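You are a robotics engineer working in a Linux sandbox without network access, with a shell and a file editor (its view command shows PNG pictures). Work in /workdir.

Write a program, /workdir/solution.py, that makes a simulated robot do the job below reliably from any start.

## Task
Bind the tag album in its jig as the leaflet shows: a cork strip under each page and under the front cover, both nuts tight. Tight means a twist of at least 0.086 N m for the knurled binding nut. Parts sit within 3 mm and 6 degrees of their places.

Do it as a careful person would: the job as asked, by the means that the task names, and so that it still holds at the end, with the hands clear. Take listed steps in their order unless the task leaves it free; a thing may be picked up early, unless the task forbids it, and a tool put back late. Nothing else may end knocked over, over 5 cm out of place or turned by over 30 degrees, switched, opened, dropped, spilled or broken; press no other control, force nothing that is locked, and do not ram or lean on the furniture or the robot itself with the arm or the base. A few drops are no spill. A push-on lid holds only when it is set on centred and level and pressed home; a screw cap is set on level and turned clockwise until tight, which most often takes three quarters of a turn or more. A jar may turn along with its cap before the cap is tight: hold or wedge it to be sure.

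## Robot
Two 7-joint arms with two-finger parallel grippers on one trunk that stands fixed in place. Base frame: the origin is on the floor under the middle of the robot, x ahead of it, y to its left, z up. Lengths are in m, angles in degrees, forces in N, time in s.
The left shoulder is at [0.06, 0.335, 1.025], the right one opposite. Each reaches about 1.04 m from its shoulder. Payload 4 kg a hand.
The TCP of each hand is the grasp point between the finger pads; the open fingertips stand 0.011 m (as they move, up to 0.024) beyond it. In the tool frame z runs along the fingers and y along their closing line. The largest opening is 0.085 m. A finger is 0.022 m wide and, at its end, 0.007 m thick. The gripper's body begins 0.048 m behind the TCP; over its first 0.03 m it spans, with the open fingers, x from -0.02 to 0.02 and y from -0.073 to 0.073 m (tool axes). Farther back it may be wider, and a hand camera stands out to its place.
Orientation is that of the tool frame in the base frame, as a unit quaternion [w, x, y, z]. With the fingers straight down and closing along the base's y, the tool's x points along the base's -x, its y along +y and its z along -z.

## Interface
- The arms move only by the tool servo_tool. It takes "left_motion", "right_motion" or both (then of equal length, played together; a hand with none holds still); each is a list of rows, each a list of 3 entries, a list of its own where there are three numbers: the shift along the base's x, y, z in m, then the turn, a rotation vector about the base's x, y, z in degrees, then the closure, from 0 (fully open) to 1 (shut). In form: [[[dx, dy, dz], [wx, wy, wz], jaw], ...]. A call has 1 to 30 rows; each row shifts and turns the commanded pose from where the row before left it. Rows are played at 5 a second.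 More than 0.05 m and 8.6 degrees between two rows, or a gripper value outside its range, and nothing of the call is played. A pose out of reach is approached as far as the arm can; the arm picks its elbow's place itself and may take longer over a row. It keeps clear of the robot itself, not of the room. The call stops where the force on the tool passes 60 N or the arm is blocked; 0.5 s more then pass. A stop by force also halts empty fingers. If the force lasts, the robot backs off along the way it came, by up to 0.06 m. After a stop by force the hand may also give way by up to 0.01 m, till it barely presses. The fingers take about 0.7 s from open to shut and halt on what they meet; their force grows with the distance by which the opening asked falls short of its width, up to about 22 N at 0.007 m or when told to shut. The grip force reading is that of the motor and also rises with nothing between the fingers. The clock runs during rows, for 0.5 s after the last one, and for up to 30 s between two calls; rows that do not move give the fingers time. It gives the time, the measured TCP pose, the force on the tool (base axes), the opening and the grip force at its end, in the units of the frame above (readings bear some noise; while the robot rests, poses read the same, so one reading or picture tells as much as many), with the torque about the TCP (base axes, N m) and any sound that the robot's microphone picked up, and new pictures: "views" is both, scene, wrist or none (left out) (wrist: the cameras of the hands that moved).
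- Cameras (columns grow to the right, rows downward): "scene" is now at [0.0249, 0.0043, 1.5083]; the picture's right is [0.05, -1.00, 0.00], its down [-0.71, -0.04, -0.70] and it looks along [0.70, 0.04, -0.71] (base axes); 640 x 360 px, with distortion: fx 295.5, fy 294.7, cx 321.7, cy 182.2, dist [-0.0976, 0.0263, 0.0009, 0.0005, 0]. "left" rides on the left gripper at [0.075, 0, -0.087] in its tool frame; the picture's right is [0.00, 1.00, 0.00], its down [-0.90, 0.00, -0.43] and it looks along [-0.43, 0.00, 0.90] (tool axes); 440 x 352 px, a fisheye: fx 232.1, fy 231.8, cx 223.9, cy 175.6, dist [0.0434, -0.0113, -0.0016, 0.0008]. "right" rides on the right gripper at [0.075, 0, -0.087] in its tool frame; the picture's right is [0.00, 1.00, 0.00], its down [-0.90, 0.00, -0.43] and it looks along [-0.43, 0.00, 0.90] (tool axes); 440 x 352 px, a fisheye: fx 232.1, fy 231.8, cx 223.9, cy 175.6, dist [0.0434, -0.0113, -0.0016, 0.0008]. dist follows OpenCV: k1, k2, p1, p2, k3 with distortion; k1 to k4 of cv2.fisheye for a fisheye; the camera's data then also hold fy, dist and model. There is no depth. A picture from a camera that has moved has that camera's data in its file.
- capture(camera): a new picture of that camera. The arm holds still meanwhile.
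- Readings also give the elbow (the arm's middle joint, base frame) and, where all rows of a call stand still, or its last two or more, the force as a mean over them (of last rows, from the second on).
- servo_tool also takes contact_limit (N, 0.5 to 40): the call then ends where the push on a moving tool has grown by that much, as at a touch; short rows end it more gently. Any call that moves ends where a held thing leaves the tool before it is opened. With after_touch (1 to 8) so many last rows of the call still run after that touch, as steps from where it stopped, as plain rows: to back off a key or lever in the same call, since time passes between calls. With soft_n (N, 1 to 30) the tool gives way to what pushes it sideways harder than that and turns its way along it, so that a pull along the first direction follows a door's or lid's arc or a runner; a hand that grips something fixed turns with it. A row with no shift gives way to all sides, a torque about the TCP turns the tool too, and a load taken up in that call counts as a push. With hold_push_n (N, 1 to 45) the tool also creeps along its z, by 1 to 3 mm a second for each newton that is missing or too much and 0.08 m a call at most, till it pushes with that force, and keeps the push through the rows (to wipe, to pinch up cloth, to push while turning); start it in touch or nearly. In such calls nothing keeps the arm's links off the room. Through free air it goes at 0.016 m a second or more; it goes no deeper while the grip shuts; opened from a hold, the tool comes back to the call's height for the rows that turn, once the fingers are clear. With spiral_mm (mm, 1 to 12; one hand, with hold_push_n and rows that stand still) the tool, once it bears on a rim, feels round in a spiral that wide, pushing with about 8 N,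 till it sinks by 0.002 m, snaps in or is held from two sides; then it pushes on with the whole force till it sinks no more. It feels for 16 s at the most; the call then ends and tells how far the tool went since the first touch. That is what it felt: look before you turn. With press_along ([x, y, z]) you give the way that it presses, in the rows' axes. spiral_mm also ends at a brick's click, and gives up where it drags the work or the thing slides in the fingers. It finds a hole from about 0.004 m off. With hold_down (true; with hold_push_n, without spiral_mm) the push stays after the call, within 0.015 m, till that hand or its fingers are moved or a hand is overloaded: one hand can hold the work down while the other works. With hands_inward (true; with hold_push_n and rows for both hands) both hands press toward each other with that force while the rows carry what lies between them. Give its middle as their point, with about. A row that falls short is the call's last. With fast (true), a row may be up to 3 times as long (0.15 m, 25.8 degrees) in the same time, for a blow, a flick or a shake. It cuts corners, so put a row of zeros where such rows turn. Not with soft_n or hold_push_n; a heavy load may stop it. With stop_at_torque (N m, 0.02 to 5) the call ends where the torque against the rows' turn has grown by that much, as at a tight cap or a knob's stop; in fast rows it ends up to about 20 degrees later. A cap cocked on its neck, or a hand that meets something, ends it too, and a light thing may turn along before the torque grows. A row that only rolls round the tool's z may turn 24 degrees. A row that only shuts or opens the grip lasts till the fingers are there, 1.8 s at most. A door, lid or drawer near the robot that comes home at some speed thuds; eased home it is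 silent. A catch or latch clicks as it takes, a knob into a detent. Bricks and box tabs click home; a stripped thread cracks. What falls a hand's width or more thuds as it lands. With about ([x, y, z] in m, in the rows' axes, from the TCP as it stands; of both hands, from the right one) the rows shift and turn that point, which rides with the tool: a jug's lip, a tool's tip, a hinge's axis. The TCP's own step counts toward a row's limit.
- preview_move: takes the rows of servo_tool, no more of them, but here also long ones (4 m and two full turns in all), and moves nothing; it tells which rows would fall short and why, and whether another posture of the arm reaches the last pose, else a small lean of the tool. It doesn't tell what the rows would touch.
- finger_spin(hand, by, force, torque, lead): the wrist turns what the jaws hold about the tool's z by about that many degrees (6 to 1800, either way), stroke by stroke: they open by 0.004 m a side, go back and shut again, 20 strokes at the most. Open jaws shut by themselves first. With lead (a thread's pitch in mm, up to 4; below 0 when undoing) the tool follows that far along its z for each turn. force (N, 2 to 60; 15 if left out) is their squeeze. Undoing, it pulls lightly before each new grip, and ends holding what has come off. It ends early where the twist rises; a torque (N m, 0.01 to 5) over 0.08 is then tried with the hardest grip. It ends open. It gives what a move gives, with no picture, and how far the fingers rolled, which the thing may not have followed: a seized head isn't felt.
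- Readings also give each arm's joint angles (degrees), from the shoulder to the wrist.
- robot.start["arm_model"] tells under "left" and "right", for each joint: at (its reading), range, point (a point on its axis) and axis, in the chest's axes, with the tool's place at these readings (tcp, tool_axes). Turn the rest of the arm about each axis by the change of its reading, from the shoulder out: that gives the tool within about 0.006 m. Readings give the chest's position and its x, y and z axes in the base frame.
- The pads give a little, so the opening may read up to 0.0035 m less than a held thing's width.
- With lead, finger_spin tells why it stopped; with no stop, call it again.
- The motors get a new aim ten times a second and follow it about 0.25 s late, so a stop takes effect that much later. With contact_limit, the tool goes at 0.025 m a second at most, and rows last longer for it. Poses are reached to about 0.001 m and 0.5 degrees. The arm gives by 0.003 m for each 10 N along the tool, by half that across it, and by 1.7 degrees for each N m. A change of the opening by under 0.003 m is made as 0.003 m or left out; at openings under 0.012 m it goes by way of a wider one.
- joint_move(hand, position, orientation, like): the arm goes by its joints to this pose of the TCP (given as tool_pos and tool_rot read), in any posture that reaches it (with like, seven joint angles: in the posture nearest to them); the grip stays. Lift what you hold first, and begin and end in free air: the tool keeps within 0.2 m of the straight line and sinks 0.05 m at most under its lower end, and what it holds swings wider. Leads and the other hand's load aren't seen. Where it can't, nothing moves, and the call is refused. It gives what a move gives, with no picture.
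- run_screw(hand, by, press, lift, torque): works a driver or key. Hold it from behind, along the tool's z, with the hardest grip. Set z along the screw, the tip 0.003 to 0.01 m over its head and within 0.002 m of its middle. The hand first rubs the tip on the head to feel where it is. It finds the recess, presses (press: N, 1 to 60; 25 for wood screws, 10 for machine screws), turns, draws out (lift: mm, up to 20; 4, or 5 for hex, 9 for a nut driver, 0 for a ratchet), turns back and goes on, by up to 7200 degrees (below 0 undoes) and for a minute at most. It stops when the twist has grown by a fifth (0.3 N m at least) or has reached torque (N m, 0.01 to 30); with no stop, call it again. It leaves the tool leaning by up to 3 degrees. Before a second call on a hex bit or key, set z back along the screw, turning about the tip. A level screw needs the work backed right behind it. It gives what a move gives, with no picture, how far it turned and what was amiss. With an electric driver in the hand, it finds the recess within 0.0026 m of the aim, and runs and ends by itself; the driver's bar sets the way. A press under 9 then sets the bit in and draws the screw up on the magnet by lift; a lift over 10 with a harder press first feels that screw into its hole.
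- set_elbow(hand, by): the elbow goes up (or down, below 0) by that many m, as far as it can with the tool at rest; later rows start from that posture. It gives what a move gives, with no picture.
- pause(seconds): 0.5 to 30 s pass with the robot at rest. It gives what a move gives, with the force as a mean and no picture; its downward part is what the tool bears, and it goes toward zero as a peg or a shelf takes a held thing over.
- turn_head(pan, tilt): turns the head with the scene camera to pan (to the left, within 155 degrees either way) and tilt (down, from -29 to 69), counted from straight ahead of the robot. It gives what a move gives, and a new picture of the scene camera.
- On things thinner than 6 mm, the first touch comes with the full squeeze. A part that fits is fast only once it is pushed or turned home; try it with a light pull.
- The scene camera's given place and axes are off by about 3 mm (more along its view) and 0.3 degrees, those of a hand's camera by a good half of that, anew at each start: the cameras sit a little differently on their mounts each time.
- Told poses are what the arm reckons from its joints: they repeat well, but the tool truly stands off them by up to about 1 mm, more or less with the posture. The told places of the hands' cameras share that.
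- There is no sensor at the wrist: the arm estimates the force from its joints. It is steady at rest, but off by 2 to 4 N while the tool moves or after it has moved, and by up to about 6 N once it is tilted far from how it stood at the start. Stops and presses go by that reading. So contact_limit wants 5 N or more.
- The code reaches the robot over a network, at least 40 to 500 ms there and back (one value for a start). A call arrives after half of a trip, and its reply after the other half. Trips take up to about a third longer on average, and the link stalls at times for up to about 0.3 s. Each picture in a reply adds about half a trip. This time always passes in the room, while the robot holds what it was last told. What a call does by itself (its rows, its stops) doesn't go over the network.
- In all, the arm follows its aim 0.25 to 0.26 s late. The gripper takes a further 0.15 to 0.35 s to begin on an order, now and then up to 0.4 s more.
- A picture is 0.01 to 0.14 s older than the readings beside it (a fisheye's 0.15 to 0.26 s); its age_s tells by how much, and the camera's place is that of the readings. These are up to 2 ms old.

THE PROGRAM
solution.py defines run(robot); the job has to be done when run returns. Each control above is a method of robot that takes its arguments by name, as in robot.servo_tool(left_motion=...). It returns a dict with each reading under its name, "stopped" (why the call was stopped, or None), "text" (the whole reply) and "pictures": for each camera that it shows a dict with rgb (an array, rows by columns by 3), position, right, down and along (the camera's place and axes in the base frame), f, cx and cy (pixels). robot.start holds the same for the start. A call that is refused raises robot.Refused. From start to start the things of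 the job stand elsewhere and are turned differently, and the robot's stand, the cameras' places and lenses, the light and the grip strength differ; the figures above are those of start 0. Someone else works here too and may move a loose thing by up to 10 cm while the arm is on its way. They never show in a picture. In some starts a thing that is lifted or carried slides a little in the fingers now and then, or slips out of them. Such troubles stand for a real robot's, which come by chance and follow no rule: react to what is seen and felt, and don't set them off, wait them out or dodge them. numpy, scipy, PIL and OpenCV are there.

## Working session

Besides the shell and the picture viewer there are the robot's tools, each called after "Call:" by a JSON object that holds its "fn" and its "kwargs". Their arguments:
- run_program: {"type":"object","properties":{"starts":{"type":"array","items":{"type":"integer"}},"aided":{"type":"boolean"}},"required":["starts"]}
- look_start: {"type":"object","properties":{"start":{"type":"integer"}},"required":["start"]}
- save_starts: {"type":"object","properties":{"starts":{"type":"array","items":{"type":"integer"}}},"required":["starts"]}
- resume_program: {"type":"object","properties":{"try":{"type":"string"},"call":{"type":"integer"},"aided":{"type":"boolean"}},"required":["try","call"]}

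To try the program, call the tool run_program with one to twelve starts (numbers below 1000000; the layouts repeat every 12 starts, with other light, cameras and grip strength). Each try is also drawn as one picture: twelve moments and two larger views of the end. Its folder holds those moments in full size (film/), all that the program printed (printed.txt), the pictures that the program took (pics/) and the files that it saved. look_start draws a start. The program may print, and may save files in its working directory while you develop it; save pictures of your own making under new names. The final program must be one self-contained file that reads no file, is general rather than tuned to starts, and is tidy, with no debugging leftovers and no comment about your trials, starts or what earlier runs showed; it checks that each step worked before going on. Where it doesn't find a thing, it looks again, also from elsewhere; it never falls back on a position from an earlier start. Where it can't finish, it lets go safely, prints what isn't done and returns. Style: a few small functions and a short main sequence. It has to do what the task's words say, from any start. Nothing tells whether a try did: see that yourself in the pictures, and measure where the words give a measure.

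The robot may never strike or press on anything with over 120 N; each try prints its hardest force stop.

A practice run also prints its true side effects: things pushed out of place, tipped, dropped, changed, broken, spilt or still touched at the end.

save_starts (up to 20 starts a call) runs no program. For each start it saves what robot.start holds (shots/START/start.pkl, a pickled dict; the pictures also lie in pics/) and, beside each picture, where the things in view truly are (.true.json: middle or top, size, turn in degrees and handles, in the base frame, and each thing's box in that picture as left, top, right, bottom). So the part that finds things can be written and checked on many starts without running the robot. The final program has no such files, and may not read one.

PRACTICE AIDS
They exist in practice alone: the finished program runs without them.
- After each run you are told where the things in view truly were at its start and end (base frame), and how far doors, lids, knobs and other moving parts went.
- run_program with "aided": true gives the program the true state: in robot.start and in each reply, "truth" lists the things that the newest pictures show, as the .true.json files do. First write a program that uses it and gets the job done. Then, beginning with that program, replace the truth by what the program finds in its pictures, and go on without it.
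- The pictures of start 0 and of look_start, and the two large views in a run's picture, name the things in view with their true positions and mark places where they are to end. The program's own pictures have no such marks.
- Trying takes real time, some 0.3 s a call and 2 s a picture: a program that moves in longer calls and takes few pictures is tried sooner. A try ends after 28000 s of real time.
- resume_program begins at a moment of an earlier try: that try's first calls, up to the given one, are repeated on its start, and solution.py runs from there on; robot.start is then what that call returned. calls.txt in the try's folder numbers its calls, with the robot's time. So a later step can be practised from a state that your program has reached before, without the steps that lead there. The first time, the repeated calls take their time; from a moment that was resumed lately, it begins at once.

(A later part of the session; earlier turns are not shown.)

Call:
{"fn": "resume_program", "kwargs": {"try": "034_start4", "call": 135, "aided": true}}

```text
start 4: the program ran to its end; ended at 389 s after 87 calls; force stops 0; side effects: album jig was pushed out of place; picture: runs/035_start4/film.png
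truly, at the start (base frame, m): cork strip middle [0.657, -0.173, 0.812], turned 5.0 degrees; green page middle [0.691, 0.327, 0.814], turned 174.0 degrees; cork strip middle [0.661, -0.218, 0.812], turned 5.0 degrees; pink page middle [0.674, 0.158, 0.814], turned 174.0 degrees; cork strip middle [0.665, -0.263, 0.812], turned 5.0 degrees; brown front cover middle [0.682, 0.242, 0.811], turned 174.0 degrees; knurled binding nut middle [0.647, 0.011, 0.806], turned -88.0 degrees; knurled binding nut middle [0.647, -0.028, 0.806], turned -38.0 degrees; blue back cover middle [0.725, -0.04, 0.835], turned -90.0 degrees; binding jig middle [0.725, -0.04, 0.811], turned -90.0 degrees
truly, at the end (base frame, m): cork strip middle [0.667, -0.021, 0.823], turned 89.0 degrees; green page middle [0.691, 0.327, 0.814], turned 174.0 degrees; cork strip middle [0.661, -0.218, 0.812], turned 5.0 degrees; pink page middle [0.674, 0.158, 0.814], turned 174.0 degrees; cork strip middle [0.665, -0.263, 0.812], turned 5.0 degrees; brown front cover middle [0.682, 0.242, 0.811], turned 174.0 degrees; knurled binding nut middle [0.612, 0.1, 0.806], turned -88.0 degrees; knurled binding nut middle [0.607, -0.131, 0.806], turned -38.0 degrees; blue back cover middle [0.648, -0.012, 0.835], turned -91.0 degrees; binding jig middle [0.647, -0.012, 0.811], turned -90.0 degrees; page rest middle [0.682, 0.242, 0.805], turned -96.0 degrees; album leaflet middle [0.879, -0.024, 0.94], turned -88.0 degrees; strip rest middle [0.661, -0.218, 0.805], turned -85.0 degrees
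truly, parts that move: middle left small parts cabinet drawer slides from 0 (shut) to 125 (open) mm: 0 at the start, 0 to 0 on the way, 0 at the end; top left small parts cabinet drawer slides from 0 (shut) to 125 (open) mm: 0 at the start, 0 to 0 on the way, 0 at the end; right low cupboard door turns from 0 (shut) to 108 (open) degrees: 0 at the start, 0 to 0 on the way, 0 at the end; left low cupboard door turns from 0 (shut) to 108 (open) degrees: 0 at the start, 0 to 0 on the way, 0 at the end
Trouble: sabotage.
stopped for development
```

```bash
cd /workdir && ls dev src && wc -l src/*.py && cat dev/build.sh && cat dev/t26.py && cat dev/sab.sh
```

```text
dev:
armerr.py
base.py
build.sh
calls.py
cap.py
clampfit.py
clampfit2.py
colstat.py
cum.py
ed.py
explore1.py
explore2.py
explore3.py
explore4.py
explore5.py
explore6.py
explore7.py
f.sh
final_v7.py
final_v8.py
geo.py
hooks.py
layouts.py
lg.py
prof.py
replay.py
roundfit.py
sab.sh
sabotage.py
sabotage_src.py
scenario.py
scenario_nuts.py
scenario_src.py
sheet.py
src_v1
src_v10
src_v2
src_v3
src_v4
src_v5
src_v6
src_v7
src_v8
src_v9
su.sh
t1.py
t10.py
t11.py
t11b.py
t12.py
t13.py
t14.py
t15.py
t16.py
t17.py
t2.py
t20.py
t21.py
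t22.py
t23.py
t24.py
t25.py
t26.py
t3.py
t4.py
t5.py
t6.py
t7.py
t8.py
t9.py
tex.py
thr.py
tr.sh
v0.py
wrap.py
x1.py
zoomposts.py

src:
a_vision.py
b_arm.py
c_bench.py
d_job.py
  464 src/a_vision.py
  206 src/b_arm.py
  218 src/c_bench.py
  585 src/d_job.py
 1473 total
#!/bin/bash
# build.sh [STOP_AT] [RESUME_RUN CALL]
cd /workdir
if [ "$1" = final ]; then cat src/[a-z]_*.py > solution.py; exit; fi
cat src/[a-z]_*.py > solution.py
echo "STOP_AT='$1'" >> solution.py
if [ -n "$2" ]; then echo "RESUME=('$2',$3)" >> solution.py; else echo "RESUME=None" >> solution.py; fi
cat dev/wrap.py >> solution.py
python3 -c "import solution"
# the check that a layer is on the posts, on logged views
import sys, re, glob; sys.path.insert(0,'/workdir/dev')
from lg import *
from multiprocessing import Pool
SH = {'green page': GREEN, 'pink page': PINK, 'front cover': FRONT, 'cork strip': STRIP}
class R: start = None
def work(run):
    log = load(run); rows = []; cal = {}; R.start = S._unpack(log[0][2]); b = Bench(R)
    for line in open('/workdir/runs/%s/trace.txt' % run):
        m = re.match(r'#(\d+) \d+s tune_camera (\w+) top ([\d.]+) offset \[(.*?)\] jig \[(\S+) (\S+) \S+ y(\S+)', line)
        if m: cal[m[2]] = float(m[3]), [float(x) for x in m[4].split()]; b.jig = pose(float(m[5])*MM, float(m[6])*MM, 0, float(m[7]))
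        m = re.match(r'#(\d+) \d+s on_posts (back cover|green page|pink page|front cover) q\S+ \[(\S+) (\S+) \S+ y(\S+)', line)
        if m: b.jig = pose(float(m[3])*MM, float(m[4])*MM, 0, float(m[5]))
        if 'STEP add_layer' in line and 'True' in line: b.pile.append((LAYERS[len(b.pile)], b.pile_top))
        m = re.match(r'#(\d+) \d+s threaded (True|False) (.*) q(\S+)', line)
        if m:
            i = max(j for j in range(int(m[1]) + 1) if log[j][0] == 'capture'); v = view_at(log, i, *cal[log[i][1]['camera']]); shape = SH[m[3]]
            if sys.argv[1] == 'check':
                r = threaded(b, v, shape)
                if str(r) != m[2]: rows.append((run, i, shape.name, m[2], r))
                continue
            if m[2] == 'False': continue
            seat = b.seat(shape, 0)
            for z in (b.pile_top, POST_SHOULDER):
                f, q = max((fit(v, shape, g, HANGING) for g in around(raised(seat, z))), key=lambda r: r[1])
                if q > .7 and apart(f, seat) < 5*MM: break
            inside = shape.edges[shape.rim, :3] - min(4 * MM, shape.width / 2) * shape.edges[shape.rim, 3:]
            quad = [v.tinted(shape, place(f, inside[(inside[:,0]*sx > 0) & (inside[:,1]*sy > 0)])) for sx in (1,-1) for sy in (1,-1)]
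            rows.append((shape.name, run, i, q, v.tinted(shape, place(f, inside)), min(quad)))
    return rows
if __name__ == '__main__':
    runs = sorted(p.split('/')[-2] for g in ('028', '029', '030', '034') for p in glob.glob('/workdir/runs/%s_*/log.pkl' % g))
    with Pool(2) as p: rows = sum(p.map(work, runs), [])
    if sys.argv[1] == 'check': print(*rows, sep='\n'); sys.exit()
    for k in SH:
        a = np.array([r[3:] for r in rows if r[0] == k]); print(k, len(a)); print(np.percentile(a, [0, 2, 5, 50, 100], axis=0).round(2))
        print([(r[1], r[2], *np.round(r[3:], 2).tolist()) for r in sorted((r for r in rows if r[0] == k), key=lambda r: r[4])[:4]])
#!/bin/bash
# sab.sh off | sab.sh P_NUT P_STRIP P_PAGE MAX FROM TIP SEED
cd /workdir
if [ "$1" = off ]; then rm -f dev/sabotage.py; exit; fi
(echo "SAB_P=dict(nut=$1, strip=$2, page=$3); SAB_MAX=$4; SAB_FROM=$5; SAB_TIP=$6; SAB_SEED=$7"; cat dev/sabotage_src.py) > dev/sabotage.py
```

```bash
cd /workdir && cat src/a_vision.py
```

```text
"""Bind the tag album in its jig.

Poses are 4 x 4 matrices along the base's axes, in metres, with heights counted from the
work top. The frame of a part lies in the middle of its underside, with x along its length.
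Drawings of parts are in millimetres.
"""
from contextlib import suppress
from itertools import product

import cv2
import numpy as np
from scipy.ndimage import gaussian_filter1d
from scipy.optimize import differential_evolution
from scipy.spatial.transform import Rotation

MM = 0.001


# ---------------------------------------------------------------- geometry

def turn(x=0.0, y=0.0, z=0.0):
    frame = np.eye(4)
    frame[:3, :3] = cv2.Rodrigues(np.radians([x, y, z]))[0]
    return frame


def pose(x=0.0, y=0.0, z=0.0, yaw=0.0):
    frame = turn(z=yaw)
    frame[:3, 3] = x, y, z
    return frame


def rotation_vector(frame):
    return Rotation.from_matrix(frame[:3, :3]).as_rotvec(degrees=True)


def moved(frame, shift, rotation):
    """The pose shifted, and turned about its own origin, along and about the base's axes."""
    result = turn(*rotation) @ frame
    result[:3, 3] = frame[:3, 3] + shift
    return result


def mix(a, b, share):
    """The pose that lies this share of the way from a to b."""
    return moved(a, share * (b - a)[:3, 3], share * rotation_vector(b @ np.linalg.inv(a)))


def between(start, end, count=6):
    return [mix(start, end, share) for share in np.linspace(0, 1, count)]


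def raised(frame, by):
    return pose(z=by) @ frame


def level(frame, z):
    return pose(frame[0, 3], frame[1, 3], z, heading(frame))


def place(frame, points):
    return np.asarray(points) @ frame[:3, :3].T + frame[:3, 3]


def heading(frame):
    return np.degrees(np.arctan2(-frame[0, 1], frame[1, 1]))


def tilt(frame):
    return np.degrees(np.arccos(min(1.0, abs(frame[2, 2]))))


def wrap(angle, period=360):
    return (angle + period / 2) % period - period / 2


def apart(a, b):
    return np.hypot(*(a[:2, 3] - b[:2, 3]))


def box(x0, y0, x1, y1):
    return [(x1, y1), (x0, y1), (x0, y0), (x1, y0)]


def circle(x, y, radius):
    angles = np.linspace(0, 2 * np.pi, max(16, int(4 * radius)), endpoint=False)
    return np.c_[x + radius * np.cos(angles), y + radius * np.sin(angles)]


def ring(radius):
    return np.pad(circle(0, 0, radius), ((0, 0), (0, 1))) * MM


def edge_points(polygon, height):
    """Points along a counter-clockwise polygon, each with its outward normal."""
    corners, rows = np.array(polygon, float), []
    for start, end in zip(corners, np.roll(corners, -1, axis=0)):
        length = np.linalg.norm(end - start)
        along = (end - start) / length
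        steps = np.linspace(1.5, length - 1.5, int(length / 1.5)) if length > 5 else [length / 2]
        rows += [[*(start + along * s) * MM, height * MM, along[1], -along[0], 0] for s in steps]
    return np.array(rows)


# ---------------------------------------------------------------- the parts

class Shape:
    """A flat part: its outline, the marks on its top, and the tint of what lies between them.

    A tint is (log red/green, log blue/green), counted from the tint of the work top.
    """

    def __init__(self, name, outline, height, tint, marks=(), period=360, spread=(0.06, 0.08)):
        self.name, self.tint, self.spread, self.period = name, tint, spread, period
        self.outline, self.marks = np.array(outline, float), [np.array(m, float) for m in marks]
        self.height = height * MM
        self.length, self.width = np.ptp(self.outline, axis=0) * MM
        self.narrowest = min(self.length, self.width)
        self.edges = np.vstack([edge_points(p, height) for p in [outline, *marks]])
        self.rim = np.arange(len(self.edges)) < len(edge_points(outline, height))
        self.border = self.edges[self.rim, :3] - min(4 * MM, self.width / 2) * self.edges[self.rim, 3:]

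    def stencil(self, yaw, cell):
        """Weights that reward the part's tint inside the outline and punish it just outside."""
        half = int((np.hypot(self.length, self.width) / 2 + 8 * MM) / cell)
        to_cells = pose(yaw=yaw)[:2, :2].T * MM / cell

        def filled(polygons):
            canvas = np.zeros((2 * half + 1, 2 * half + 1), np.uint8)
            for polygon in polygons:
                corners = np.round((polygon @ to_cells + half) * 16).astype(np.int32)
                cv2.fillPoly(canvas, [corners], 1, shift=4)
            return canvas

        body = filled([self.outline])
        inside = body & ~filled(self.marks)
        outside = cv2.dilate(body, np.ones((3, 3), np.uint8), iterations=round(5 * MM / cell)) & ~inside
        return (inside / inside.sum() - outside / outside.sum()).astype(np.float32)


TAG = [(65, 28), (-53, 28), (-65, 16), (-65, -16), (-53, -28), (65, -28)]
POSTS = [(-30, 20), (50, 20)]
HOLES = [circle(x, y, 3) for x, y in POSTS]
EYELET = [circle(-56, 0, 6.2), circle(-56, 0, 2.55)]
PHOTO = [[(20.9, 9.6), (-13.0, 7.3), (-11.4, -24.6), (23.4, -22.4)],
         [(-9.0, -21.7), (20.4, -19.3), (14.2, -11.3), (9.2, -14.4), (0.2, -6.7), (-9.2, -16.6)]]
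LABEL = [box(-20.2, -20.1, 40, 2)]

BACK = Shape('back cover', TAG, 3, (-0.20, 0.17), EYELET + PHOTO, spread=(0.09, 0.09))
GREEN = Shape('green page', TAG, 3, (-0.135, -0.16), HOLES + EYELET + PHOTO, spread=(0.07, 0.08))
PINK = Shape('pink page', TAG, 3, (0.235, 0.065), HOLES + EYELET + PHOTO)
FRONT = Shape('front cover', TAG, 3, (0.18, -0.32), HOLES + EYELET + LABEL)
STRIP = Shape('cork strip', box(-52, -7.5, 52, 7.5), 5, (0.24, -0.35),
              [circle(-40, 0, 3), circle(40, 0, 3)], period=180)
EDGEWISE = Shape('cork strip on its edge', box(-52, -2.5, 52, 2.5), 15, STRIP.tint, period=180)

BRASS, BRASS_SPREAD = (0.19, -0.78), (0.09, 0.2)
NUT = Shape('nut', circle(0, 0, 10), 13, BRASS, period=1, spread=BRASS_SPREAD)
UPTURNED = Shape('upturned nut', circle(0, 0, 10), 13, BRASS, period=1, spread=BRASS_SPREAD)
LYING = Shape('lying nut', box(-5, -10, 8, 10), 20, BRASS, spread=BRASS_SPREAD)
NUT_DRUMS = ((9.6, 3.5, 12.5), (6.2, 0.3, 3.5))     # head and collar: radius, from, to
NUTS = {NUT: pose(),                       # how the nut's body stands in the frame of each stance
        UPTURNED: pose(z=13 * MM) @ turn(y=180),
        LYING: pose(8 * MM, 0, 10 * MM) @ turn(y=-90)}


class Part:
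    """A loose part: the pose in which it was last seen, and the close look at it there, if there was one."""

    def __init__(self, shape, frame):
        self.shape, self.frame, self.view = shape, frame, None
        self.tumbled = False     # whether it may have fallen to where it lies

    @property
    def kind(self):
        return NUT if self.shape in NUTS else STRIP if self.shape is EDGEWISE else self.shape

    @property
    def unsteady(self):
        """Whether it is a strip that does not lie on its face, or a nut that may lean on its collar."""
        if self.kind is STRIP:
            return self.shape is EDGEWISE or abs(self.frame[2, 1]) > 0.3
        return self.tumbled and self.shape in (NUT, LYING)

    @property
    def footing(self):
        """The plane for the fingertips: its underside, or one through its lower edge with half of a steep roll."""
        roll = np.degrees(np.arcsin(self.frame[2, 1]))
        half = roll / 2 if abs(roll) > 18 else 0
        return self.frame @ turn(x=-half) @ pose(z=-self.shape.width / 2 * abs(np.sin(np.radians(half))))

    def rim(self, frame=None):
        """Points round its underside."""
        return place(self.frame if frame is None else frame, self.shape.edges[self.shape.rim, :3] * [1, 1, 0])

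    def covers(self, points):
        """Which points lie within its outline and well under its top."""
        x, y, z = place(np.linalg.inv(self.frame), points).T
        return (abs(x) < self.shape.length / 2) & (abs(y) < self.shape.width / 2) & (z < self.shape.height - 3.5 * MM)


# ---------------------------------------------------------------- seeing

def tints(rgb):
    smooth = cv2.GaussianBlur(rgb.astype(np.float32), (0, 0), 1.2) + 4
    return np.log(smooth[..., [0, 2]] / smooth[..., [1]])


def commonest_tint(rgb):
    """The tint of the work top, in a picture whose upper half it mostly fills."""
    samples = tints(rgb)[50:170, 40:-40].reshape(-1, 2)
    tint = np.median(samples, axis=0)
    for radius in (0.1, 0.05, 0.03):
        distances = np.linalg.norm(samples - tint, axis=1)
        tint = np.median(samples[distances <= max(radius, np.median(distances) / 2)], axis=0)
    return tint


class View:
    """A picture of a hand camera, with the means to look up places of the room in it."""

    def __init__(self, picture, origin, tool, gap, neutral):
        self.picture, self.origin, self.tool, self.gap = picture, origin, tool, gap
        self.tints = tints(picture['rgb']) - neutral
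        self.strangeness = np.linalg.norm(self.tints, axis=-1).astype(np.float32)
        balanced = cv2.GaussianBlur(picture['rgb'] / np.exp([neutral[0], 0, neutral[1]]), (0, 0), 0.6)
        self.colours = (balanced @ np.transpose([[0.3, 0.5, 0.2], [2.5, -2.5, 0], [0, -2.5, 2.5]])).astype(np.float32)
        self.axes = np.array([picture['right'], picture['down'], picture['along']])

    def project(self, points):
        x, y, z = np.moveaxis((points - self.origin) @ self.axes.T, -1, 0)
        radius = np.hypot(x, y) + 1e-12
        angle = np.arctan2(radius, z)
        scale = angle * np.polyval([*self.picture['dist'][::-1], 1], angle ** 2) / radius
        return np.stack([self.picture['f'] * scale * x + self.picture['cx'],
                         self.picture['fy'] * scale * y + self.picture['cy']], axis=-1)

    def sample(self, image, points):
        pixels = self.project(points).astype(np.float32)
        return cv2.remap(image, pixels[..., 0], pixels[..., 1], cv2.INTER_CUBIC,
                         borderMode=cv2.BORDER_REPLICATE)

    def sees(self, points):
        """Which points lie inside the picture and are not hidden by the hand."""
        middle = np.array(self.colours.shape[1::-1]) / 2
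        pixels = self.project(points) - middle
        seen = (np.abs(pixels) < middle - 4).all(-1) & (np.linalg.norm(pixels, axis=-1) < 240)
        to_tool = np.linalg.inv(self.tool)
        eye = place(to_tool, self.origin)
        rays = place(to_tool, points) - eye
        for x, z, y in ((0.012, fingertip(self.gap) + MM, self.gap / 2 - MM),
                        (-0.012, fingertip(self.gap) + MM, self.gap / 2 - MM),
                        (0.02, -0.025, self.gap / 4), (0.02, -0.045, 0)):
            share = (x - eye[0]) / np.minimum(rays[..., 0], -1e-9)
            crossing = eye + share[..., None] * rays
            seen &= ~((share < 1.02) & (crossing[..., 2] < z) & (np.abs(crossing[..., 1]) > y))
        return seen

    def at_height(self, frame, z):
        """The level pose at this height that lies on the same line of sight."""
        ray = frame[:3, 3] - self.origin
        return pose(*self.origin + ray * (z - self.origin[2]) / ray[2], heading(frame))

    def likeness(self, shape):
        return np.exp(-0.5 * (((self.tints - shape.tint) / shape.spread) ** 2).sum(-1)).astype(np.float32)

    def tinted(self, shape, points):
        """How much the points in view have the shape's tint, from 0 to 1."""
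        seen = self.sees(points)
        return (self.sample(self.likeness(shape), points[None])[0] * seen).sum() / max(1, seen.sum())

    def cluttered(self, points):
        """Which points show something on the work top, taken to be about as high as the rests."""
        points = np.maximum(points, [-np.inf, -np.inf, 7 * MM])
        return (self.sample(self.strangeness, points[None])[0] > 0.2) & self.sees(points)

    def bare(self, grid):
        """Which points of a grid show nothing but the plain work top."""
        grey = np.log(cv2.GaussianBlur(self.colours[..., 0], (0, 0), 0.8) + 4)
        plain = (self.strangeness < 0.08) & (np.hypot(*np.gradient(grey)) < 0.025)
        return self.sample(plain.astype(np.float32), grid) > 0.5


def fingertip(gap):
    """How far the fingertips stand beyond the TCP at this opening."""
    return np.interp(gap, [0, 0.0125, 0.0343, 0.0554, 0.0683, 0.085],
                     [0.0235, 0.0238, 0.0226, 0.0194, 0.0163, 0.0107])


def plan(centre, half, z, cell):
    """A level grid of points round a centre; its columns run along x, its rows along y."""
    xs, ys = (np.arange(-h, h + cell / 2, cell) + c for c, h in zip(centre, half))
    return np.stack([*np.meshgrid(xs, ys), np.full((len(ys), len(xs)), z)], axis=-1)


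def sightings(view, shape, centre, half, z, cell=1.5 * MM):
    """Rough poses at which the shape may lie at about this height, the likeliest first."""
    grid = plan(centre, np.add(half, shape.length / 2 + 10 * MM), z + shape.height, cell)
    tinted = view.sample(view.likeness(shape), grid) * view.sees(grid)
    yaws = np.arange(0, shape.period, 4)
    scores = np.array([cv2.filter2D(tinted, -1, shape.stencil(yaw, cell), borderType=cv2.BORDER_CONSTANT)
                       for yaw in yaws])
    best = scores.max(0) * (np.abs(grid[..., :2] - centre) <= half).all(-1)
    found = []
    while best.max() > 0.22 and len(found) < 6:
        row, column = np.unravel_index(best.argmax(), best.shape)
        found.append(pose(*grid[row, column, :2], z, yaws[scores[:, row, column].argmax()]))
        cv2.circle(best, (int(column), int(row)), int(0.9 * max(shape.width, shape.height) / cell), 0, -1)
    return found


def silhouette(view, shape, frame):
    """The shape's edge points; where a side wall faces the camera, its foot takes the top's place."""
    points, normals = shape.edges[:, :3].copy(), shape.edges[:, 3:]
    eye = place(np.linalg.inv(frame), view.origin)
    points[shape.rim & (((eye - points) * normals).sum(1) > 0), 2] = 0
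    return points, normals


def nearest_edges(view, points, normals, reach):
    """For each point, the place of the clearest edge along its normal, and that edge's contrast."""
    steps = np.arange(-reach - MM, reach + MM, 0.1 * MM)
    colours = view.sample(view.colours, points[:, None] + steps[:, None] * normals[:, None])
    slopes = np.linalg.norm(gaussian_filter1d(colours, 2.5, axis=1, order=1), axis=2)
    peaks = (slopes >= np.roll(slopes, 1, 1)) & (slopes >= np.roll(slopes, -1, 1)) & (np.abs(steps) <= reach)
    weighted = peaks * slopes * np.exp(-(steps / reach) ** 2)
    chosen = weighted.argmax(1)
    rows = np.arange(len(points))
    contrast = (peaks * slopes / (colours[..., 0] + 20))[rows, chosen] * 10
    return points + steps[chosen, None] * normals, contrast


def nudged(frame, step):
    return frame @ pose(*step[:3] * MM) @ turn(*step[3:])


def fit(view, shape, guess, slack, reaches=(3.5, 2.0, 1.2, 1.0)):
    """Lay the shape's edges on those of the picture.

    The slack tells how far the guess may be off (mm along, then degrees about its axes).
    Gives the pose and the share of the edge points in view that met an edge, with those
    that face along the shape counting as much as those that face across it.
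    """
    step = np.zeros(6)
    for reach in reaches:
        frame = nudged(guess, step)
        points, normals = silhouette(view, shape, frame)
        seen = view.sees(place(frame, points))
        if seen.mean() < 0.4:
            return guess, 0.0
        endwise = np.abs(normals[seen, 0]) > 0.7
        points, normals = points[seen], normals[seen] @ frame[:3, :3].T
        world = place(frame, points)
        edges, contrast = nearest_edges(view, world, normals, reach * MM)
        along = view.project(world + np.cross(frame[:3, 2], normals) * 0.1 * MM) - view.project(world)
        across = along[:, ::-1] * [1, -1] / np.linalg.norm(along, axis=1, keepdims=True)
        targets, clear = view.project(edges), contrast > 0.04

        def misses(trial):
            return ((view.project(place(nudged(guess, trial), points)) - targets) * across).sum(1)

        slopes = np.array([misses(step + 0.01 * axis) - misses(step) for axis in np.eye(6)]).T / 0.01
        prior = np.diag(1 / np.square(slack))
        for width in np.array([1.0, 0.7, 0.5, 0.4, 0.4]) * reach:
            miss = misses(step)
            weighted = slopes.T * (clear / (1 + (miss / width) ** 2) ** 2)
            step = step - np.linalg.solve(weighted @ slopes + prior, weighted @ miss + prior @ step)
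    met = clear & (np.abs(misses(step)) < 0.8)
    return nudged(guess, step), np.mean([met[group].sum() / max(1, group.sum()) for group in (endwise, ~endwise)])


def best_fit(view, shape, guesses, slack, least=0.7):
    """The best of the fits from several guesses, or None if the shape is not there."""
    frame, share = max((fit(view, shape, guess, slack) for guess in guesses), key=lambda result: result[1])
    return frame if share > least and view.tinted(shape, place(frame, shape.border)) > 0.25 else None


def around(frame):
    return [frame @ pose(x * MM, y * MM) for x, y in ((0, 0), (-2.5, 0), (2.5, 0), (0, -1.5), (0, 1.5))]


def overlap(shape, a, b):
    x, y, _ = np.abs(place(np.linalg.inv(a), b[:3, 3]))
    return x < 0.9 * shape.length and y < 0.9 * shape.width


def slanted(view, shape, guess):
    """The pose near a guess, at any height and slant, whose outline takes in the most of the shape's tint."""
    outline = silhouette(view, shape, guess)[0][shape.rim][::2]
    filled = cv2.erode(cv2.dilate(view.likeness(shape), np.ones((15, 15))), np.ones((13, 13)))
    row_sums = np.cumsum(filled - 0.3, axis=1)

    def frame_at(step):
        return nudged(view.at_height(guess, step[2] * MM), step * [1, 1, 0, 1, 1, 1])

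    def cost(step):
        points = place(frame_at(step), outline)
        rows = view.project(points)[:, 1]
        taken_in = view.sample(row_sums, points[None])[0] @ (np.roll(rows, 1) - np.roll(rows, -1))
        sunk = max(0, -points[:, 2].min())
        return -taken_in * (1 - 10 * sunk - np.hypot(*step[3:5]) / 2000)

    roll = 1 if shape is STRIP else 35
    limits = [(-30, 30), (-15, 15), (0, 58), (-roll, roll), (-35, 35), (-20, 20)]
    return frame_at(differential_evolution(cost, limits, seed=0, popsize=10, tol=0.002, polish=False).x)


def match_card(view, shape, guess, any_way):
    """The page or strip that lies near a guess, or None."""
    guesses, slack = around(guess), np.array([5, 5, 5, 1 if shape.period < 360 else 3, 3, 5])
    if shape is EDGEWISE:
        guesses += around(guess @ pose(x=-6 * MM)) + around(guess @ pose(x=6 * MM))
    if any_way:
        guess = slanted(view, shape, guess)
        guesses, slack = around(guess) + around(guess @ pose(yaw=180)), 2 * slack
    frame = best_fit(view, shape, guesses, slack, least=0.9 if shape is EDGEWISE else 0.7)
    if frame is None and any_way and shape is STRIP:
        rolled = [near for roll in (-45, 45) for near in around(guess @ turn(x=roll))]
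        frame = best_fit(view, shape, rolled, np.array([10, 10, 5, 10, 6, 10]), least=0.9)
    return None if frame is None else Part(shape, frame)


def nut_image(view, body, grid):
    """How far each cell of a level grid is hidden from the camera by a nut with its body in this pose."""
    mask = np.zeros(grid.shape[:2], np.uint8)
    for radius, *heights in NUT_DRUMS:
        rays = place(body, [(x * MM, y * MM, z * MM) for x, y in circle(0, 0, radius) for z in heights]) - view.origin
        spots = view.origin + rays * (grid[0, 0, 2] - view.origin[2]) / rays[:, 2:]
        cells = (spots - grid[0, 0])[:, :2] / (grid[1, 1] - grid[0, 0])[:2]
        cv2.fillConvexPoly(mask, cv2.convexHull(np.round(cells * 16).astype(np.int32)), 1, shift=4)
    return cv2.GaussianBlur(mask.astype(np.float32), (0, 0), 3)


def match_nut(view, spot, any_way, cell=0.4 * MM):
    """The nut that lies near a spot, in the stance whose outline matches best, or None."""
    grid, patch = (plan(spot[:2, 3], (half, half), spot[2, 3] + 8 * MM, cell) for half in (0.016, 0.024))
    yellow = -view.sample(view.tints[..., 1].astype(np.float32), patch)

    def match(shape, yaw=0):
        image = nut_image(view, pose(*spot[:3, 3], yaw) @ NUTS[shape], grid)
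        _, score, _, corner = cv2.minMaxLoc(cv2.matchTemplate(yellow, image, cv2.TM_CCOEFF_NORMED))
        return score, Part(shape, pose(*spot[:3, 3] + patch[corner[::-1]] - grid[0, 0], yaw))

    def grey(nut, radius):
        return view.sample(view.colours[..., 0], place(nut.frame @ NUTS[UPTURNED], [ring(radius)])).mean()

    score, nut = match(UPTURNED)
    shows_hole = grey(nut, 1) < 0.5 * grey(nut, 4.5)
    if not shows_hole:
        score, nut = match(NUT)
        lying = max((match(LYING, yaw) for yaw in range(0, 360, 6)), key=lambda result: result[0])
        if lying[0] > score + 0.025:
            score, nut = lying
    return nut if score > (0.68 if any_way else 0.8) else None


def locate(view, shape, centre, half, z, any_way=False):
    """All parts of this kind near a centre, at about this height: those that lie flat and clear, or in any way."""
    found = locate(view, EDGEWISE, centre, half, max(0, z - 7 * MM)) if any_way and shape is STRIP else []
    for guess in sightings(view, shape, centre, half, z):
        if not any(overlap(shape, part.frame, guess) for part in found):
            part = match_nut(view, guess, any_way) if shape is NUT else match_card(view, shape, guess, any_way)
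            found += [] if part is None else [part]
    return found
```

```bash
cd /workdir && cat src/b_arm.py src/c_bench.py
```

```text
# ---------------------------------------------------------------- the arms

REACH = 0.724            # from the shoulder to the wrist, a little short of the stretched arm
ACROSS = 0.15            # how far a hand may go over to the other arm's side
HAND_LENGTH = 0.3095     # from the wrist to the TCP
CAMERA = (0.075, 0, -0.087)     # its place in the tool
USUAL_TOP = 0.8          # where the search for the work top begins


class Trouble(Exception):
    """A step did not work."""


def hand(frame, lean=0.0):
    """The tool pose that points down on a frame and closes along its y, leaning toward its camera."""
    return frame @ np.diag([-1.0, 1.0, -1.0, 1.0]) @ turn(y=lean)


def backed(tool, by):
    return tool @ pose(z=-by)


def jaw_for(gap):
    return float(np.clip(1 - gap / 0.085, 0, 1))


class Arm:
    """One arm with its gripper and its camera."""

    def __init__(self, robot, name):
        self.robot, self.name, self.reading = robot, name, robot.start
        self.side = 1 if name == 'left' else -1
        self.top, self.jaw = USUAL_TOP, 0.0
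        self.camera_offset, self.neutral = np.zeros(3), None
        self.aim = self.tool     # the commanded pose; the measured one scatters round it
        self.load = None         # while it holds a part: that part, and its pose in the tool

    def call(self, control, **arguments):
        """Run a control; gives the reason if it was stopped."""
        try:
            self.reading = getattr(self.robot, control)(**arguments)
        except self.robot.Refused as refusal:
            raise Trouble(f'{control} was refused: {refusal}')
        return self.reading['stopped']

    @property
    def gap(self):
        return self.reading[f'{self.name}_finger_gap']

    @property
    def tool(self):
        frame = pose(*self.reading[f'{self.name}_tool_pos'])
        frame[:3, :3] = Rotation.from_quat(np.roll(self.reading[f'{self.name}_tool_rot'], -1)).as_matrix()
        return raised(frame, -self.top)

    @property
    def shoulder(self):
        return np.array([0.06, 0.335 * self.side, 1.025 - self.top])

    def correct_top(self, rise):
        self.top += rise
        self.aim = raised(self.aim, -rise)

    def stretch(self, tool):
        return np.linalg.norm(backed(tool, HAND_LENGTH)[:3, 3] - self.shoulder)

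    def roll(self, tool):
        """How far the wrist stands from one end of its turn for this pose, 0 to 360 degrees."""
        x, y, _ = backed(tool, HAND_LENGTH)[:3, 3] - self.shoulder
        return self.side * (heading(tool) - np.degrees(np.arctan2(y, x))) % 360

    def reaches(self, tool):
        """Whether the arm can take this pose, clear of the other hand and with its elbow off the wall on the left."""
        clear = self.side * tool[1, 3] > -ACROSS and (self.name == 'right' or tool[1, 2] > -0.35)
        return clear and self.stretch(tool) <= REACH + 0.006 and 25 < self.roll(tool) < 335

    def within_reach(self, tool):
        """The pose, drawn level toward the shoulder as far as is needed."""
        way = self.shoulder[:2] - tool[:2, 3]
        for _ in range(200):
            if self.stretch(tool) <= REACH:
                break
            tool = pose(*way / np.linalg.norm(way) * 2 * MM) @ tool
        return tool

    def leaned(self, tool):
        """The pose, tilted about the TCP toward the shoulder as far as is needed."""
        x, y = self.shoulder[:2] - tool[:2, 3]
        axis = np.array([-y, x, 0]) @ tool[:3, :3] / np.hypot(x, y)
        lean = next((lean for lean in range(25) if self.stretch(tool @ turn(*axis * lean)) <= REACH), 25)
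        return self.within_reach(tool @ turn(*axis * lean))

    def path_to(self, goal, step):
        """Poses along the straight line, rolling the way round that the wrist can go."""
        start = self.aim
        roll = 180 - self.reading[f'{self.name}_joint angles'][6]
        roll += wrap(self.roll(start) - roll)
        axis = np.cross(start[:3, 2], goal[:3, 2])
        lean = np.degrees(axis / np.sinc(np.arctan2(np.linalg.norm(axis), start[:3, 2] @ goal[:3, 2]) / np.pi))
        spin = rotation_vector(np.linalg.inv(turn(*lean) @ start) @ goal)[2]
        spin += 360 * round((self.side * (roll - self.roll(goal)) - spin) / 360)
        shift = goal[:3, 3] - start[:3, 3]
        count = int(max(np.linalg.norm(shift) / step, np.hypot(spin, np.linalg.norm(lean)) / 8)) + 1
        return [moved(start @ turn(z=spin * share), shift * share, lean * share)
                for share in np.arange(1, count + 1) / count]

    def follow(self, path, **options):
        """Go through these poses, in rows of whole tenths of a millimetre; gives the reason if it was stopped."""
        rows, now = [], self.aim
        for frame in path:
            shift = np.round((frame - now)[:3, 3], 4)
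            rotation = np.round(rotation_vector(frame @ np.linalg.inv(now)), 2)
            rows.append([shift.tolist(), rotation.tolist(), self.jaw])
            now = moved(now, shift, rotation)
        for first in range(0, len(rows), 30):
            stopped = self.call('servo_tool', **{f'{self.name}_motion': rows[first:first + 30]}, **options)
            if stopped:
                break
        self.aim = self.tool if stopped else now
        if self.load and ('left the tool' in (stopped or '') or self.gap < self.load[0].shape.narrowest - 4 * MM):
            (part, _), self.load = self.load, None
            raise Trouble(f'the {part.shape.name} slipped out of the fingers')
        return stopped

    def move(self, goal, step=0.04, gap=None):
        if gap is not None:
            self.jaw = jaw_for(gap)
        stopped = self.follow(self.path_to(goal, step))
        miss = np.linalg.norm((self.tool - goal)[:3, 3])
        self.aim = mix(self.aim, self.tool, 1 if miss > 3 * MM else 0.1)
        if stopped or miss > 8 * MM:
            raise Trouble(f'the {self.name} hand did not arrive: {stopped or "it fell short"}')

    def feel(self, goal, step=0.003, force=6):
        """Move gently; tells whether something was met on the way."""
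        return bool(self.follow(self.path_to(goal, step), contact_limit=force))

    def rub(self, tool, radius):
        """Sweep a star round a pose while sinking from just under it, to bring holes over posts."""
        corners = [self.aim]
        for corner in range(8):
            x, y, _ = pose(yaw=90 + 154 * corner)[:3, 0] * radius * (corner < 7)
            corners.append(tool @ pose(x, y, (0.6 + 0.12 * corner) * MM))
        self.follow([frame for start, end in zip(corners, corners[1:]) for frame in between(start, end, 4)[1:]])

    def work_down(self, tool_at, height, floor, goal, rubs=(1.5, 2, 2.5, 3)):
        """Lower a part toward a floor, rubbing ever wider while it is held up above a goal; gives its height.

        tool_at(z) is the tool pose that goes with the part at height z, and height() measures the part.
        """
        for radius in (*rubs, None):
            self.feel(tool_at(floor), step=1.5 * MM, force=5)
            z = height()
            if z < goal or radius is None:
                return z
            self.rub(tool_at(z), radius * MM)

    def grip(self, gap):
        self.jaw = jaw_for(gap)
        self.follow([self.aim])

    def look(self):
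        self.call('pause', seconds=0.5)
        picture = self.robot.capture(camera=self.name)['pictures'][self.name]
        if self.neutral is None:
            self.neutral = commonest_tint(picture['rgb'])
        origin = picture['position'] - np.array([0, 0, self.top]) + self.tool[:3, :3] @ self.camera_offset
        return View(picture, origin, self.tool, self.gap, self.neutral)

    def touch(self, spot):
        """The height at which the shut fingertips meet what lies at about this spot."""
        tool = raised(hand(spot), fingertip(0))
        self.move(raised(tool, 0.02), gap=0)
        self.move(raised(tool, 0.01))
        heights = []
        while len(heights) < 2 or abs(heights[-1] - heights[-2]) > 0.7 * MM:
            if len(heights) > 5 or not self.feel(raised(tool, -0.012), step=1.2 * MM):
                raise Trouble('the fingertips found no firm surface')
            heights.append(self.tool[2, 3] - fingertip(0))
            self.move(raised(self.aim, 4 * MM))
        return heights[-1] + 0.7 * MM

    def unfold(self):
        """Go to the posture from which the whole bench is worked: elbow up, wrist free to turn."""
        tool = hand(pose(0.45, 0.33 * self.side, 1.03, 90 * self.side))
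        orientation = np.roll(Rotation.from_matrix(tool[:3, :3]).as_quat(), 1)
        self.call('joint_move', hand=self.name, position=tool[:3, 3].tolist(),
                  orientation=orientation.tolist(), like=[-10, 15, -10, 90, 3, 75, 85])
        self.aim = self.tool

    def lift(self, by, step=0.04):
        self.move(self.within_reach(raised(self.aim, by)), step)

    def rise(self, height=0.095):
        """Bring the fingertips above the posts."""
        if self.aim[2, 3] < height - 5 * MM:
            self.lift(height - self.aim[2, 3])

    def stand_aside(self):
        """Make room for the other arm."""
        tool = hand(pose(0.56, 0.3 * self.side, 0.13, 200 * self.side))
        if apart(self.tool, tool) > 0.02:
            self.rise()
            self.move(tool)


# ---------------------------------------------------------------- the bench

JIG_LENGTH, JIG_WIDTH, JIG_HEIGHT = 0.16, 0.072, 0.017
JIG_YAW = -90            # the eyelets point to the robot's left
POST_SHOULDER, POST_TIP = 0.0425, 0.052
OVER_JIG, OVER_RESTS, OVER_GROUND = POST_TIP + 0.016, 0.026, 0.01     # heights at which parts are carried
VIEW, HOVER = POST_TIP + 0.03, POST_TIP + 0.036     # heights of the TCP for a close look at the pile, at a part
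REST_HEIGHT = 0.010
LAYERS = (BACK, STRIP, GREEN, STRIP, PINK, STRIP, FRONT)
CELL = 2 * MM
GRID = plan((0.68, 0.02), (0.24, 0.5), 0, CELL)


def footprint(frame, length, width):
    local = np.abs(place(np.linalg.inv(level(frame, 0)), GRID))
    return (local[..., 0] <= length / 2) & (local[..., 1] <= width / 2)


def room_in(free):
    """For each cell its distance from the nearest taken one; below zero inside taken ground."""
    inner, outer = (cv2.distanceTransform(mask.astype(np.uint8), cv2.DIST_L2, 5) for mask in (free, ~free))
    return (inner - outer) * CELL


def room_at(room, points):
    cells = np.round((np.asarray(points)[..., :2] - GRID[0, 0, :2]) / CELL).astype(int)
    return room[np.clip(cells[..., 1], 0, room.shape[0] - 1), np.clip(cells[..., 0], 0, room.shape[1] - 1)]


class Bench:
    """What is known of the work top: the jig, the pile in it, the loose parts, the free ground."""

    def __init__(self, robot):
        self.left, self.right = self.arms = Arm(robot, 'left'), Arm(robot, 'right')
        self.pile = [(BACK, JIG_HEIGHT)]
        self.jig = self.home = self.spot = self.free = None
        self.loose = []
        self.fastened = set()     # the posts whose nuts are tight
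        self.berth = None         # the place on its rest from which the next layer was taken
        self.misses = []          # where the fingertips came down in vain since the last good grip

    def use(self, arm):
        """Give the bench to one arm."""
        (self.right if arm is self.left else self.left).stand_aside()
        arm.rise()
        return arm

    @property
    def pile_top(self):
        shape, z = self.pile[-1]
        return z + shape.height

    @property
    def top_page(self):
        return [layer for layer in self.pile if layer[0] is not STRIP][-1]

    def seat(self, shape, z, jig=None):
        """Where a page or a strip lies on the posts at this height."""
        x, y = np.mean(POSTS, axis=0) * MM if shape is STRIP else (0, 0)
        return (self.jig if jig is None else jig) @ pose(x, y, z)

    def post(self, index, z, jig=None):
        return (self.jig if jig is None else jig) @ pose(*np.multiply(POSTS[index], MM), z)

    def overview(self, arm, y, back=0.13):
        x = 0.72 if self.home is None else self.home[0, 3]
        arm.move(hand(pose(x - back, y, 0.2, 180), lean=15), gap=0.085)
        return arm.look()

    def find_jig(self):
        """Find the back cover, and from its size the height of the work top."""
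        for arm, y, back in ((self.left, 0.04, 0.13), (self.right, -0.1, 0.2), (self.left, 0.25, 0.08)):
            view = self.overview(self.use(arm), y, back)
            for rise in sorted(np.arange(-0.12, 0.1, 0.015), key=abs):
                for cover in locate(view, BACK, view.origin[:2], (0.2, 0.25), JIG_HEIGHT + rise):
                    for each in self.arms:
                        each.correct_top(cover.frame[2, 3] - JIG_HEIGHT)
                    self.jig = self.home = level(cover.frame, 0)
                    return
        raise Trouble('the jig with the back cover was not found')

    def survey(self, retry=0):
        """Look over the whole top for the jig, the loose parts and the free ground; by turns from two distances."""
        views, shift = [], 0.04 * (max(0, retry - 1) % 2)
        for arm in self.arms:
            self.use(arm)
            views += [self.overview(arm, arm.side * (y + shift), 0.13 + shift) for y in (0.05, 0.27)]
        page, z = self.top_page
        for view in views[::2]:
            for found in locate(view, page, view.origin[:2], (0.18, 0.25), z):
                if apart(found.frame, self.jig) > 0.008 and not self.at_leaflet(found.frame):
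                    self.jig = level(found.frame, 0)
        self.loose = []
        for kind in (FRONT, GREEN, PINK, STRIP, NUT):
            if kind in self.to_come:
                self.list_parts(views, kind)
        for part in self.loose:
            part.tumbled = retry > 0
        self.map_ground(views)

    def list_parts(self, views, kind):
        """List the loose parts of a kind: those that lie flat and clear, and while some are missing, the others."""
        heights = (0, self.pile_top) if kind is NUT else (7 * MM, 25 * MM, 45 * MM)
        for view, z, any_way in [*product(views, heights[:1], [False]), *product(views, heights, [True])]:
            if self.lacks(kind) or not any_way:
                for part in locate(view, kind, view.origin[:2], (0.18, 0.19), z, any_way):
                    on_jig = self.on_jig(view.at_height(part.frame, self.pile_top))
                    if on_jig == (z == self.pile_top) or (any_way and kind is not NUT):
                        self.remember(view, part)

    @property
    def to_come(self):
        return LAYERS[len(self.pile):] + (NUT,) * (len(POSTS) - len(self.fastened))

    def lacks(self, kind):
        return sum(part.kind is kind for part in self.loose) < self.to_come.count(kind)

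    def over_jig(self, points, margin=0.0):
        local = np.abs(place(np.linalg.inv(self.jig), points))
        return (local[..., 0] < JIG_LENGTH / 2 + margin) & (local[..., 1] < JIG_WIDTH / 2 + margin)

    def on_jig(self, frame, margin=0.0):
        return bool(self.over_jig(frame[:3, 3], margin))

    def at_leaflet(self, frame):
        ahead, aside = frame[:2, 3] - self.home[:2, 3]
        return ahead > 0.06 and abs(aside) < 0.3

    def from_posts(self, points):
        """How near each point is to a post, seen from above."""
        return np.minimum(*(np.linalg.norm(points[..., :2] - self.post(index, 0)[:2, 3], axis=-1) for index in (0, 1)))

    def obstructed(self, part, points):
        """Which of these points beside a part the fingertips could not go down to."""
        blocked = self.from_posts(points) < (14 if self.fastened else 9) * MM
        for margin, height in ((7 * MM, REST_HEIGHT), (-8 * MM, self.pile_top - 4 * MM)):     # the jig, the pile
            blocked |= self.over_jig(points, margin) & (points[:, 2] < height)
        for other in self.loose:
            blocked |= other.covers(points) & (other is not part)
        for miss in self.misses:
            blocked |= np.linalg.norm(points[:, :2] - miss[:2], axis=1) < 6.5 * MM
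        if part.view is not None:
            blocked |= part.view.cluttered(points) & (points[:, 2] < REST_HEIGHT - 3 * MM)
        return blocked

    def remember(self, view, part):
        """List a loose part, unless it is known, or only a print on the leaflet or a piece of something else."""
        if self.at_leaflet(part.frame) or part.frame[2, 3] > POST_TIP + 0.008:
            return
        if part.kind is NUT:
            button = view.tinted(GREEN, place(part.frame, ring(14))) > 0.2
            if button or self.from_posts(part.frame[:3, 3]) < 0.01:
                return
        alike = [known for known in self.loose if part.kind is known.kind or (part.kind, known.kind) == (STRIP, FRONT)]
        if not any(overlap(known.kind, known.frame, frame) for known in alike
                   for frame in (part.frame, view.at_height(part.frame, known.frame[2, 3]))):
            self.loose.append(Part(part.kind, part.frame))

    def map_ground(self, views):
        distances = [np.where(view.sees(GRID), np.linalg.norm(GRID - view.origin, axis=-1), 9) for view in views]
        bare = np.choose(np.argmin(distances, axis=0), [view.bare(GRID) for view in views])
        bare &= np.min(distances, axis=0) < 9
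        disc = cv2.getStructuringElement(cv2.MORPH_ELLIPSE, (11, 11))
        patches = cv2.connectedComponents(cv2.erode(bare.astype(np.uint8), disc))[1]
        beside_jig = patches[footprint(self.jig, JIG_LENGTH + 0.1, JIG_WIDTH + 0.05) & (patches > 0)]
        self.free = cv2.dilate(np.isin(patches, beside_jig).astype(np.uint8), disc) > 0
        for part in self.loose:
            self.free |= footprint(part.frame, 0.05, 0.05) & (part.kind is NUT)
        self.free |= footprint(self.jig, JIG_LENGTH + 0.035, JIG_WIDTH + 0.03)

    def ground(self, but=None):
        """The free ground, less the jig and the loose parts with the room that fingers need beside them."""
        free = self.free & ~footprint(self.jig, JIG_LENGTH, JIG_WIDTH)
        for part in self.loose:
            if part is not but:
                free &= ~footprint(part.frame, part.kind.length, part.kind.width)
                free &= ~footprint(part.frame, 0.022, part.kind.width + (0 if part.kind is NUT else 0.03))
        return free

    def track(self):
        """The ground that the jig and the fingers on it pass over between its places."""
        stations = between(self.jig, self.spot) + between(self.spot, self.home)
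        return np.any([footprint(frame, JIG_LENGTH + 0.01, JIG_WIDTH + 0.04) for frame in stations], axis=0)

    def in_the_way(self):
        """The loose parts that lie on the jig or on its track."""
        room = room_in(~self.track())
        return [part for part in self.loose if room_at(room, part.rim()).min() < 2 * MM]

    def free_spot(self, arm, near, radius, part=None, lean=0, off_track=False):
        """The place nearest to a pose with this much room for a part, in reach of an arm."""
        wrist = backed(hand(pose(z=0.06, yaw=heading(near)), lean), HAND_LENGTH)[:3, 3]
        room = room_in(self.ground(but=part) & ~self.track() if off_track else self.ground(but=part))
        cost = np.linalg.norm(GRID[..., :2] - near[:2, 3], axis=-1) + 20 * np.maximum(0, radius - room)
        cost[np.linalg.norm(GRID + wrist - arm.shoulder, axis=-1) > REACH] = np.inf
        cost[arm.side * GRID[..., 1] < 0.02 - ACROSS] = np.inf
        best = np.unravel_index(cost.argmin(), cost.shape)
        if room[best] < 0.55 * radius:
            raise Trouble('there is no free ground in reach')
        return pose(*GRID[best], heading(near))

    def choose_spot(self):
        """A place for the jig near its home where both hands can stand upright over the posts."""
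        room = room_in(self.free)
        rim = edge_points(np.array(box(-JIG_LENGTH, -JIG_WIDTH, JIG_LENGTH, JIG_WIDTH)) / 2 / MM, 0)[::4, :3]

        def cost(spot):
            work = ((self.left, self.seat(FRONT, VIEW, spot)), (self.left, self.post(0, VIEW, spot)),
                    (self.right, self.seat(STRIP, VIEW, spot)), (self.right, self.post(1, VIEW, spot)))
            stretch = max(arm.stretch(hand(frame)) for arm, frame in work)
            tight = min(room_at(room, place(frame, rim)).min() for frame in between(self.jig, spot, 4)[1:])
            return (apart(spot, self.home) + 2 * max(0, stretch - REACH + 0.02)
                    + 50 * max(0, stretch - REACH + 0.005) + 10 * max(0, 0.005 - tight))

        spots = plan(self.home[:2, 3] - [0.07, 0], (0.08, 0.06), 0, 4 * MM).reshape(-1, 3)
        self.spot = min((pose(*point, JIG_YAW) for point in spots), key=cost)
```

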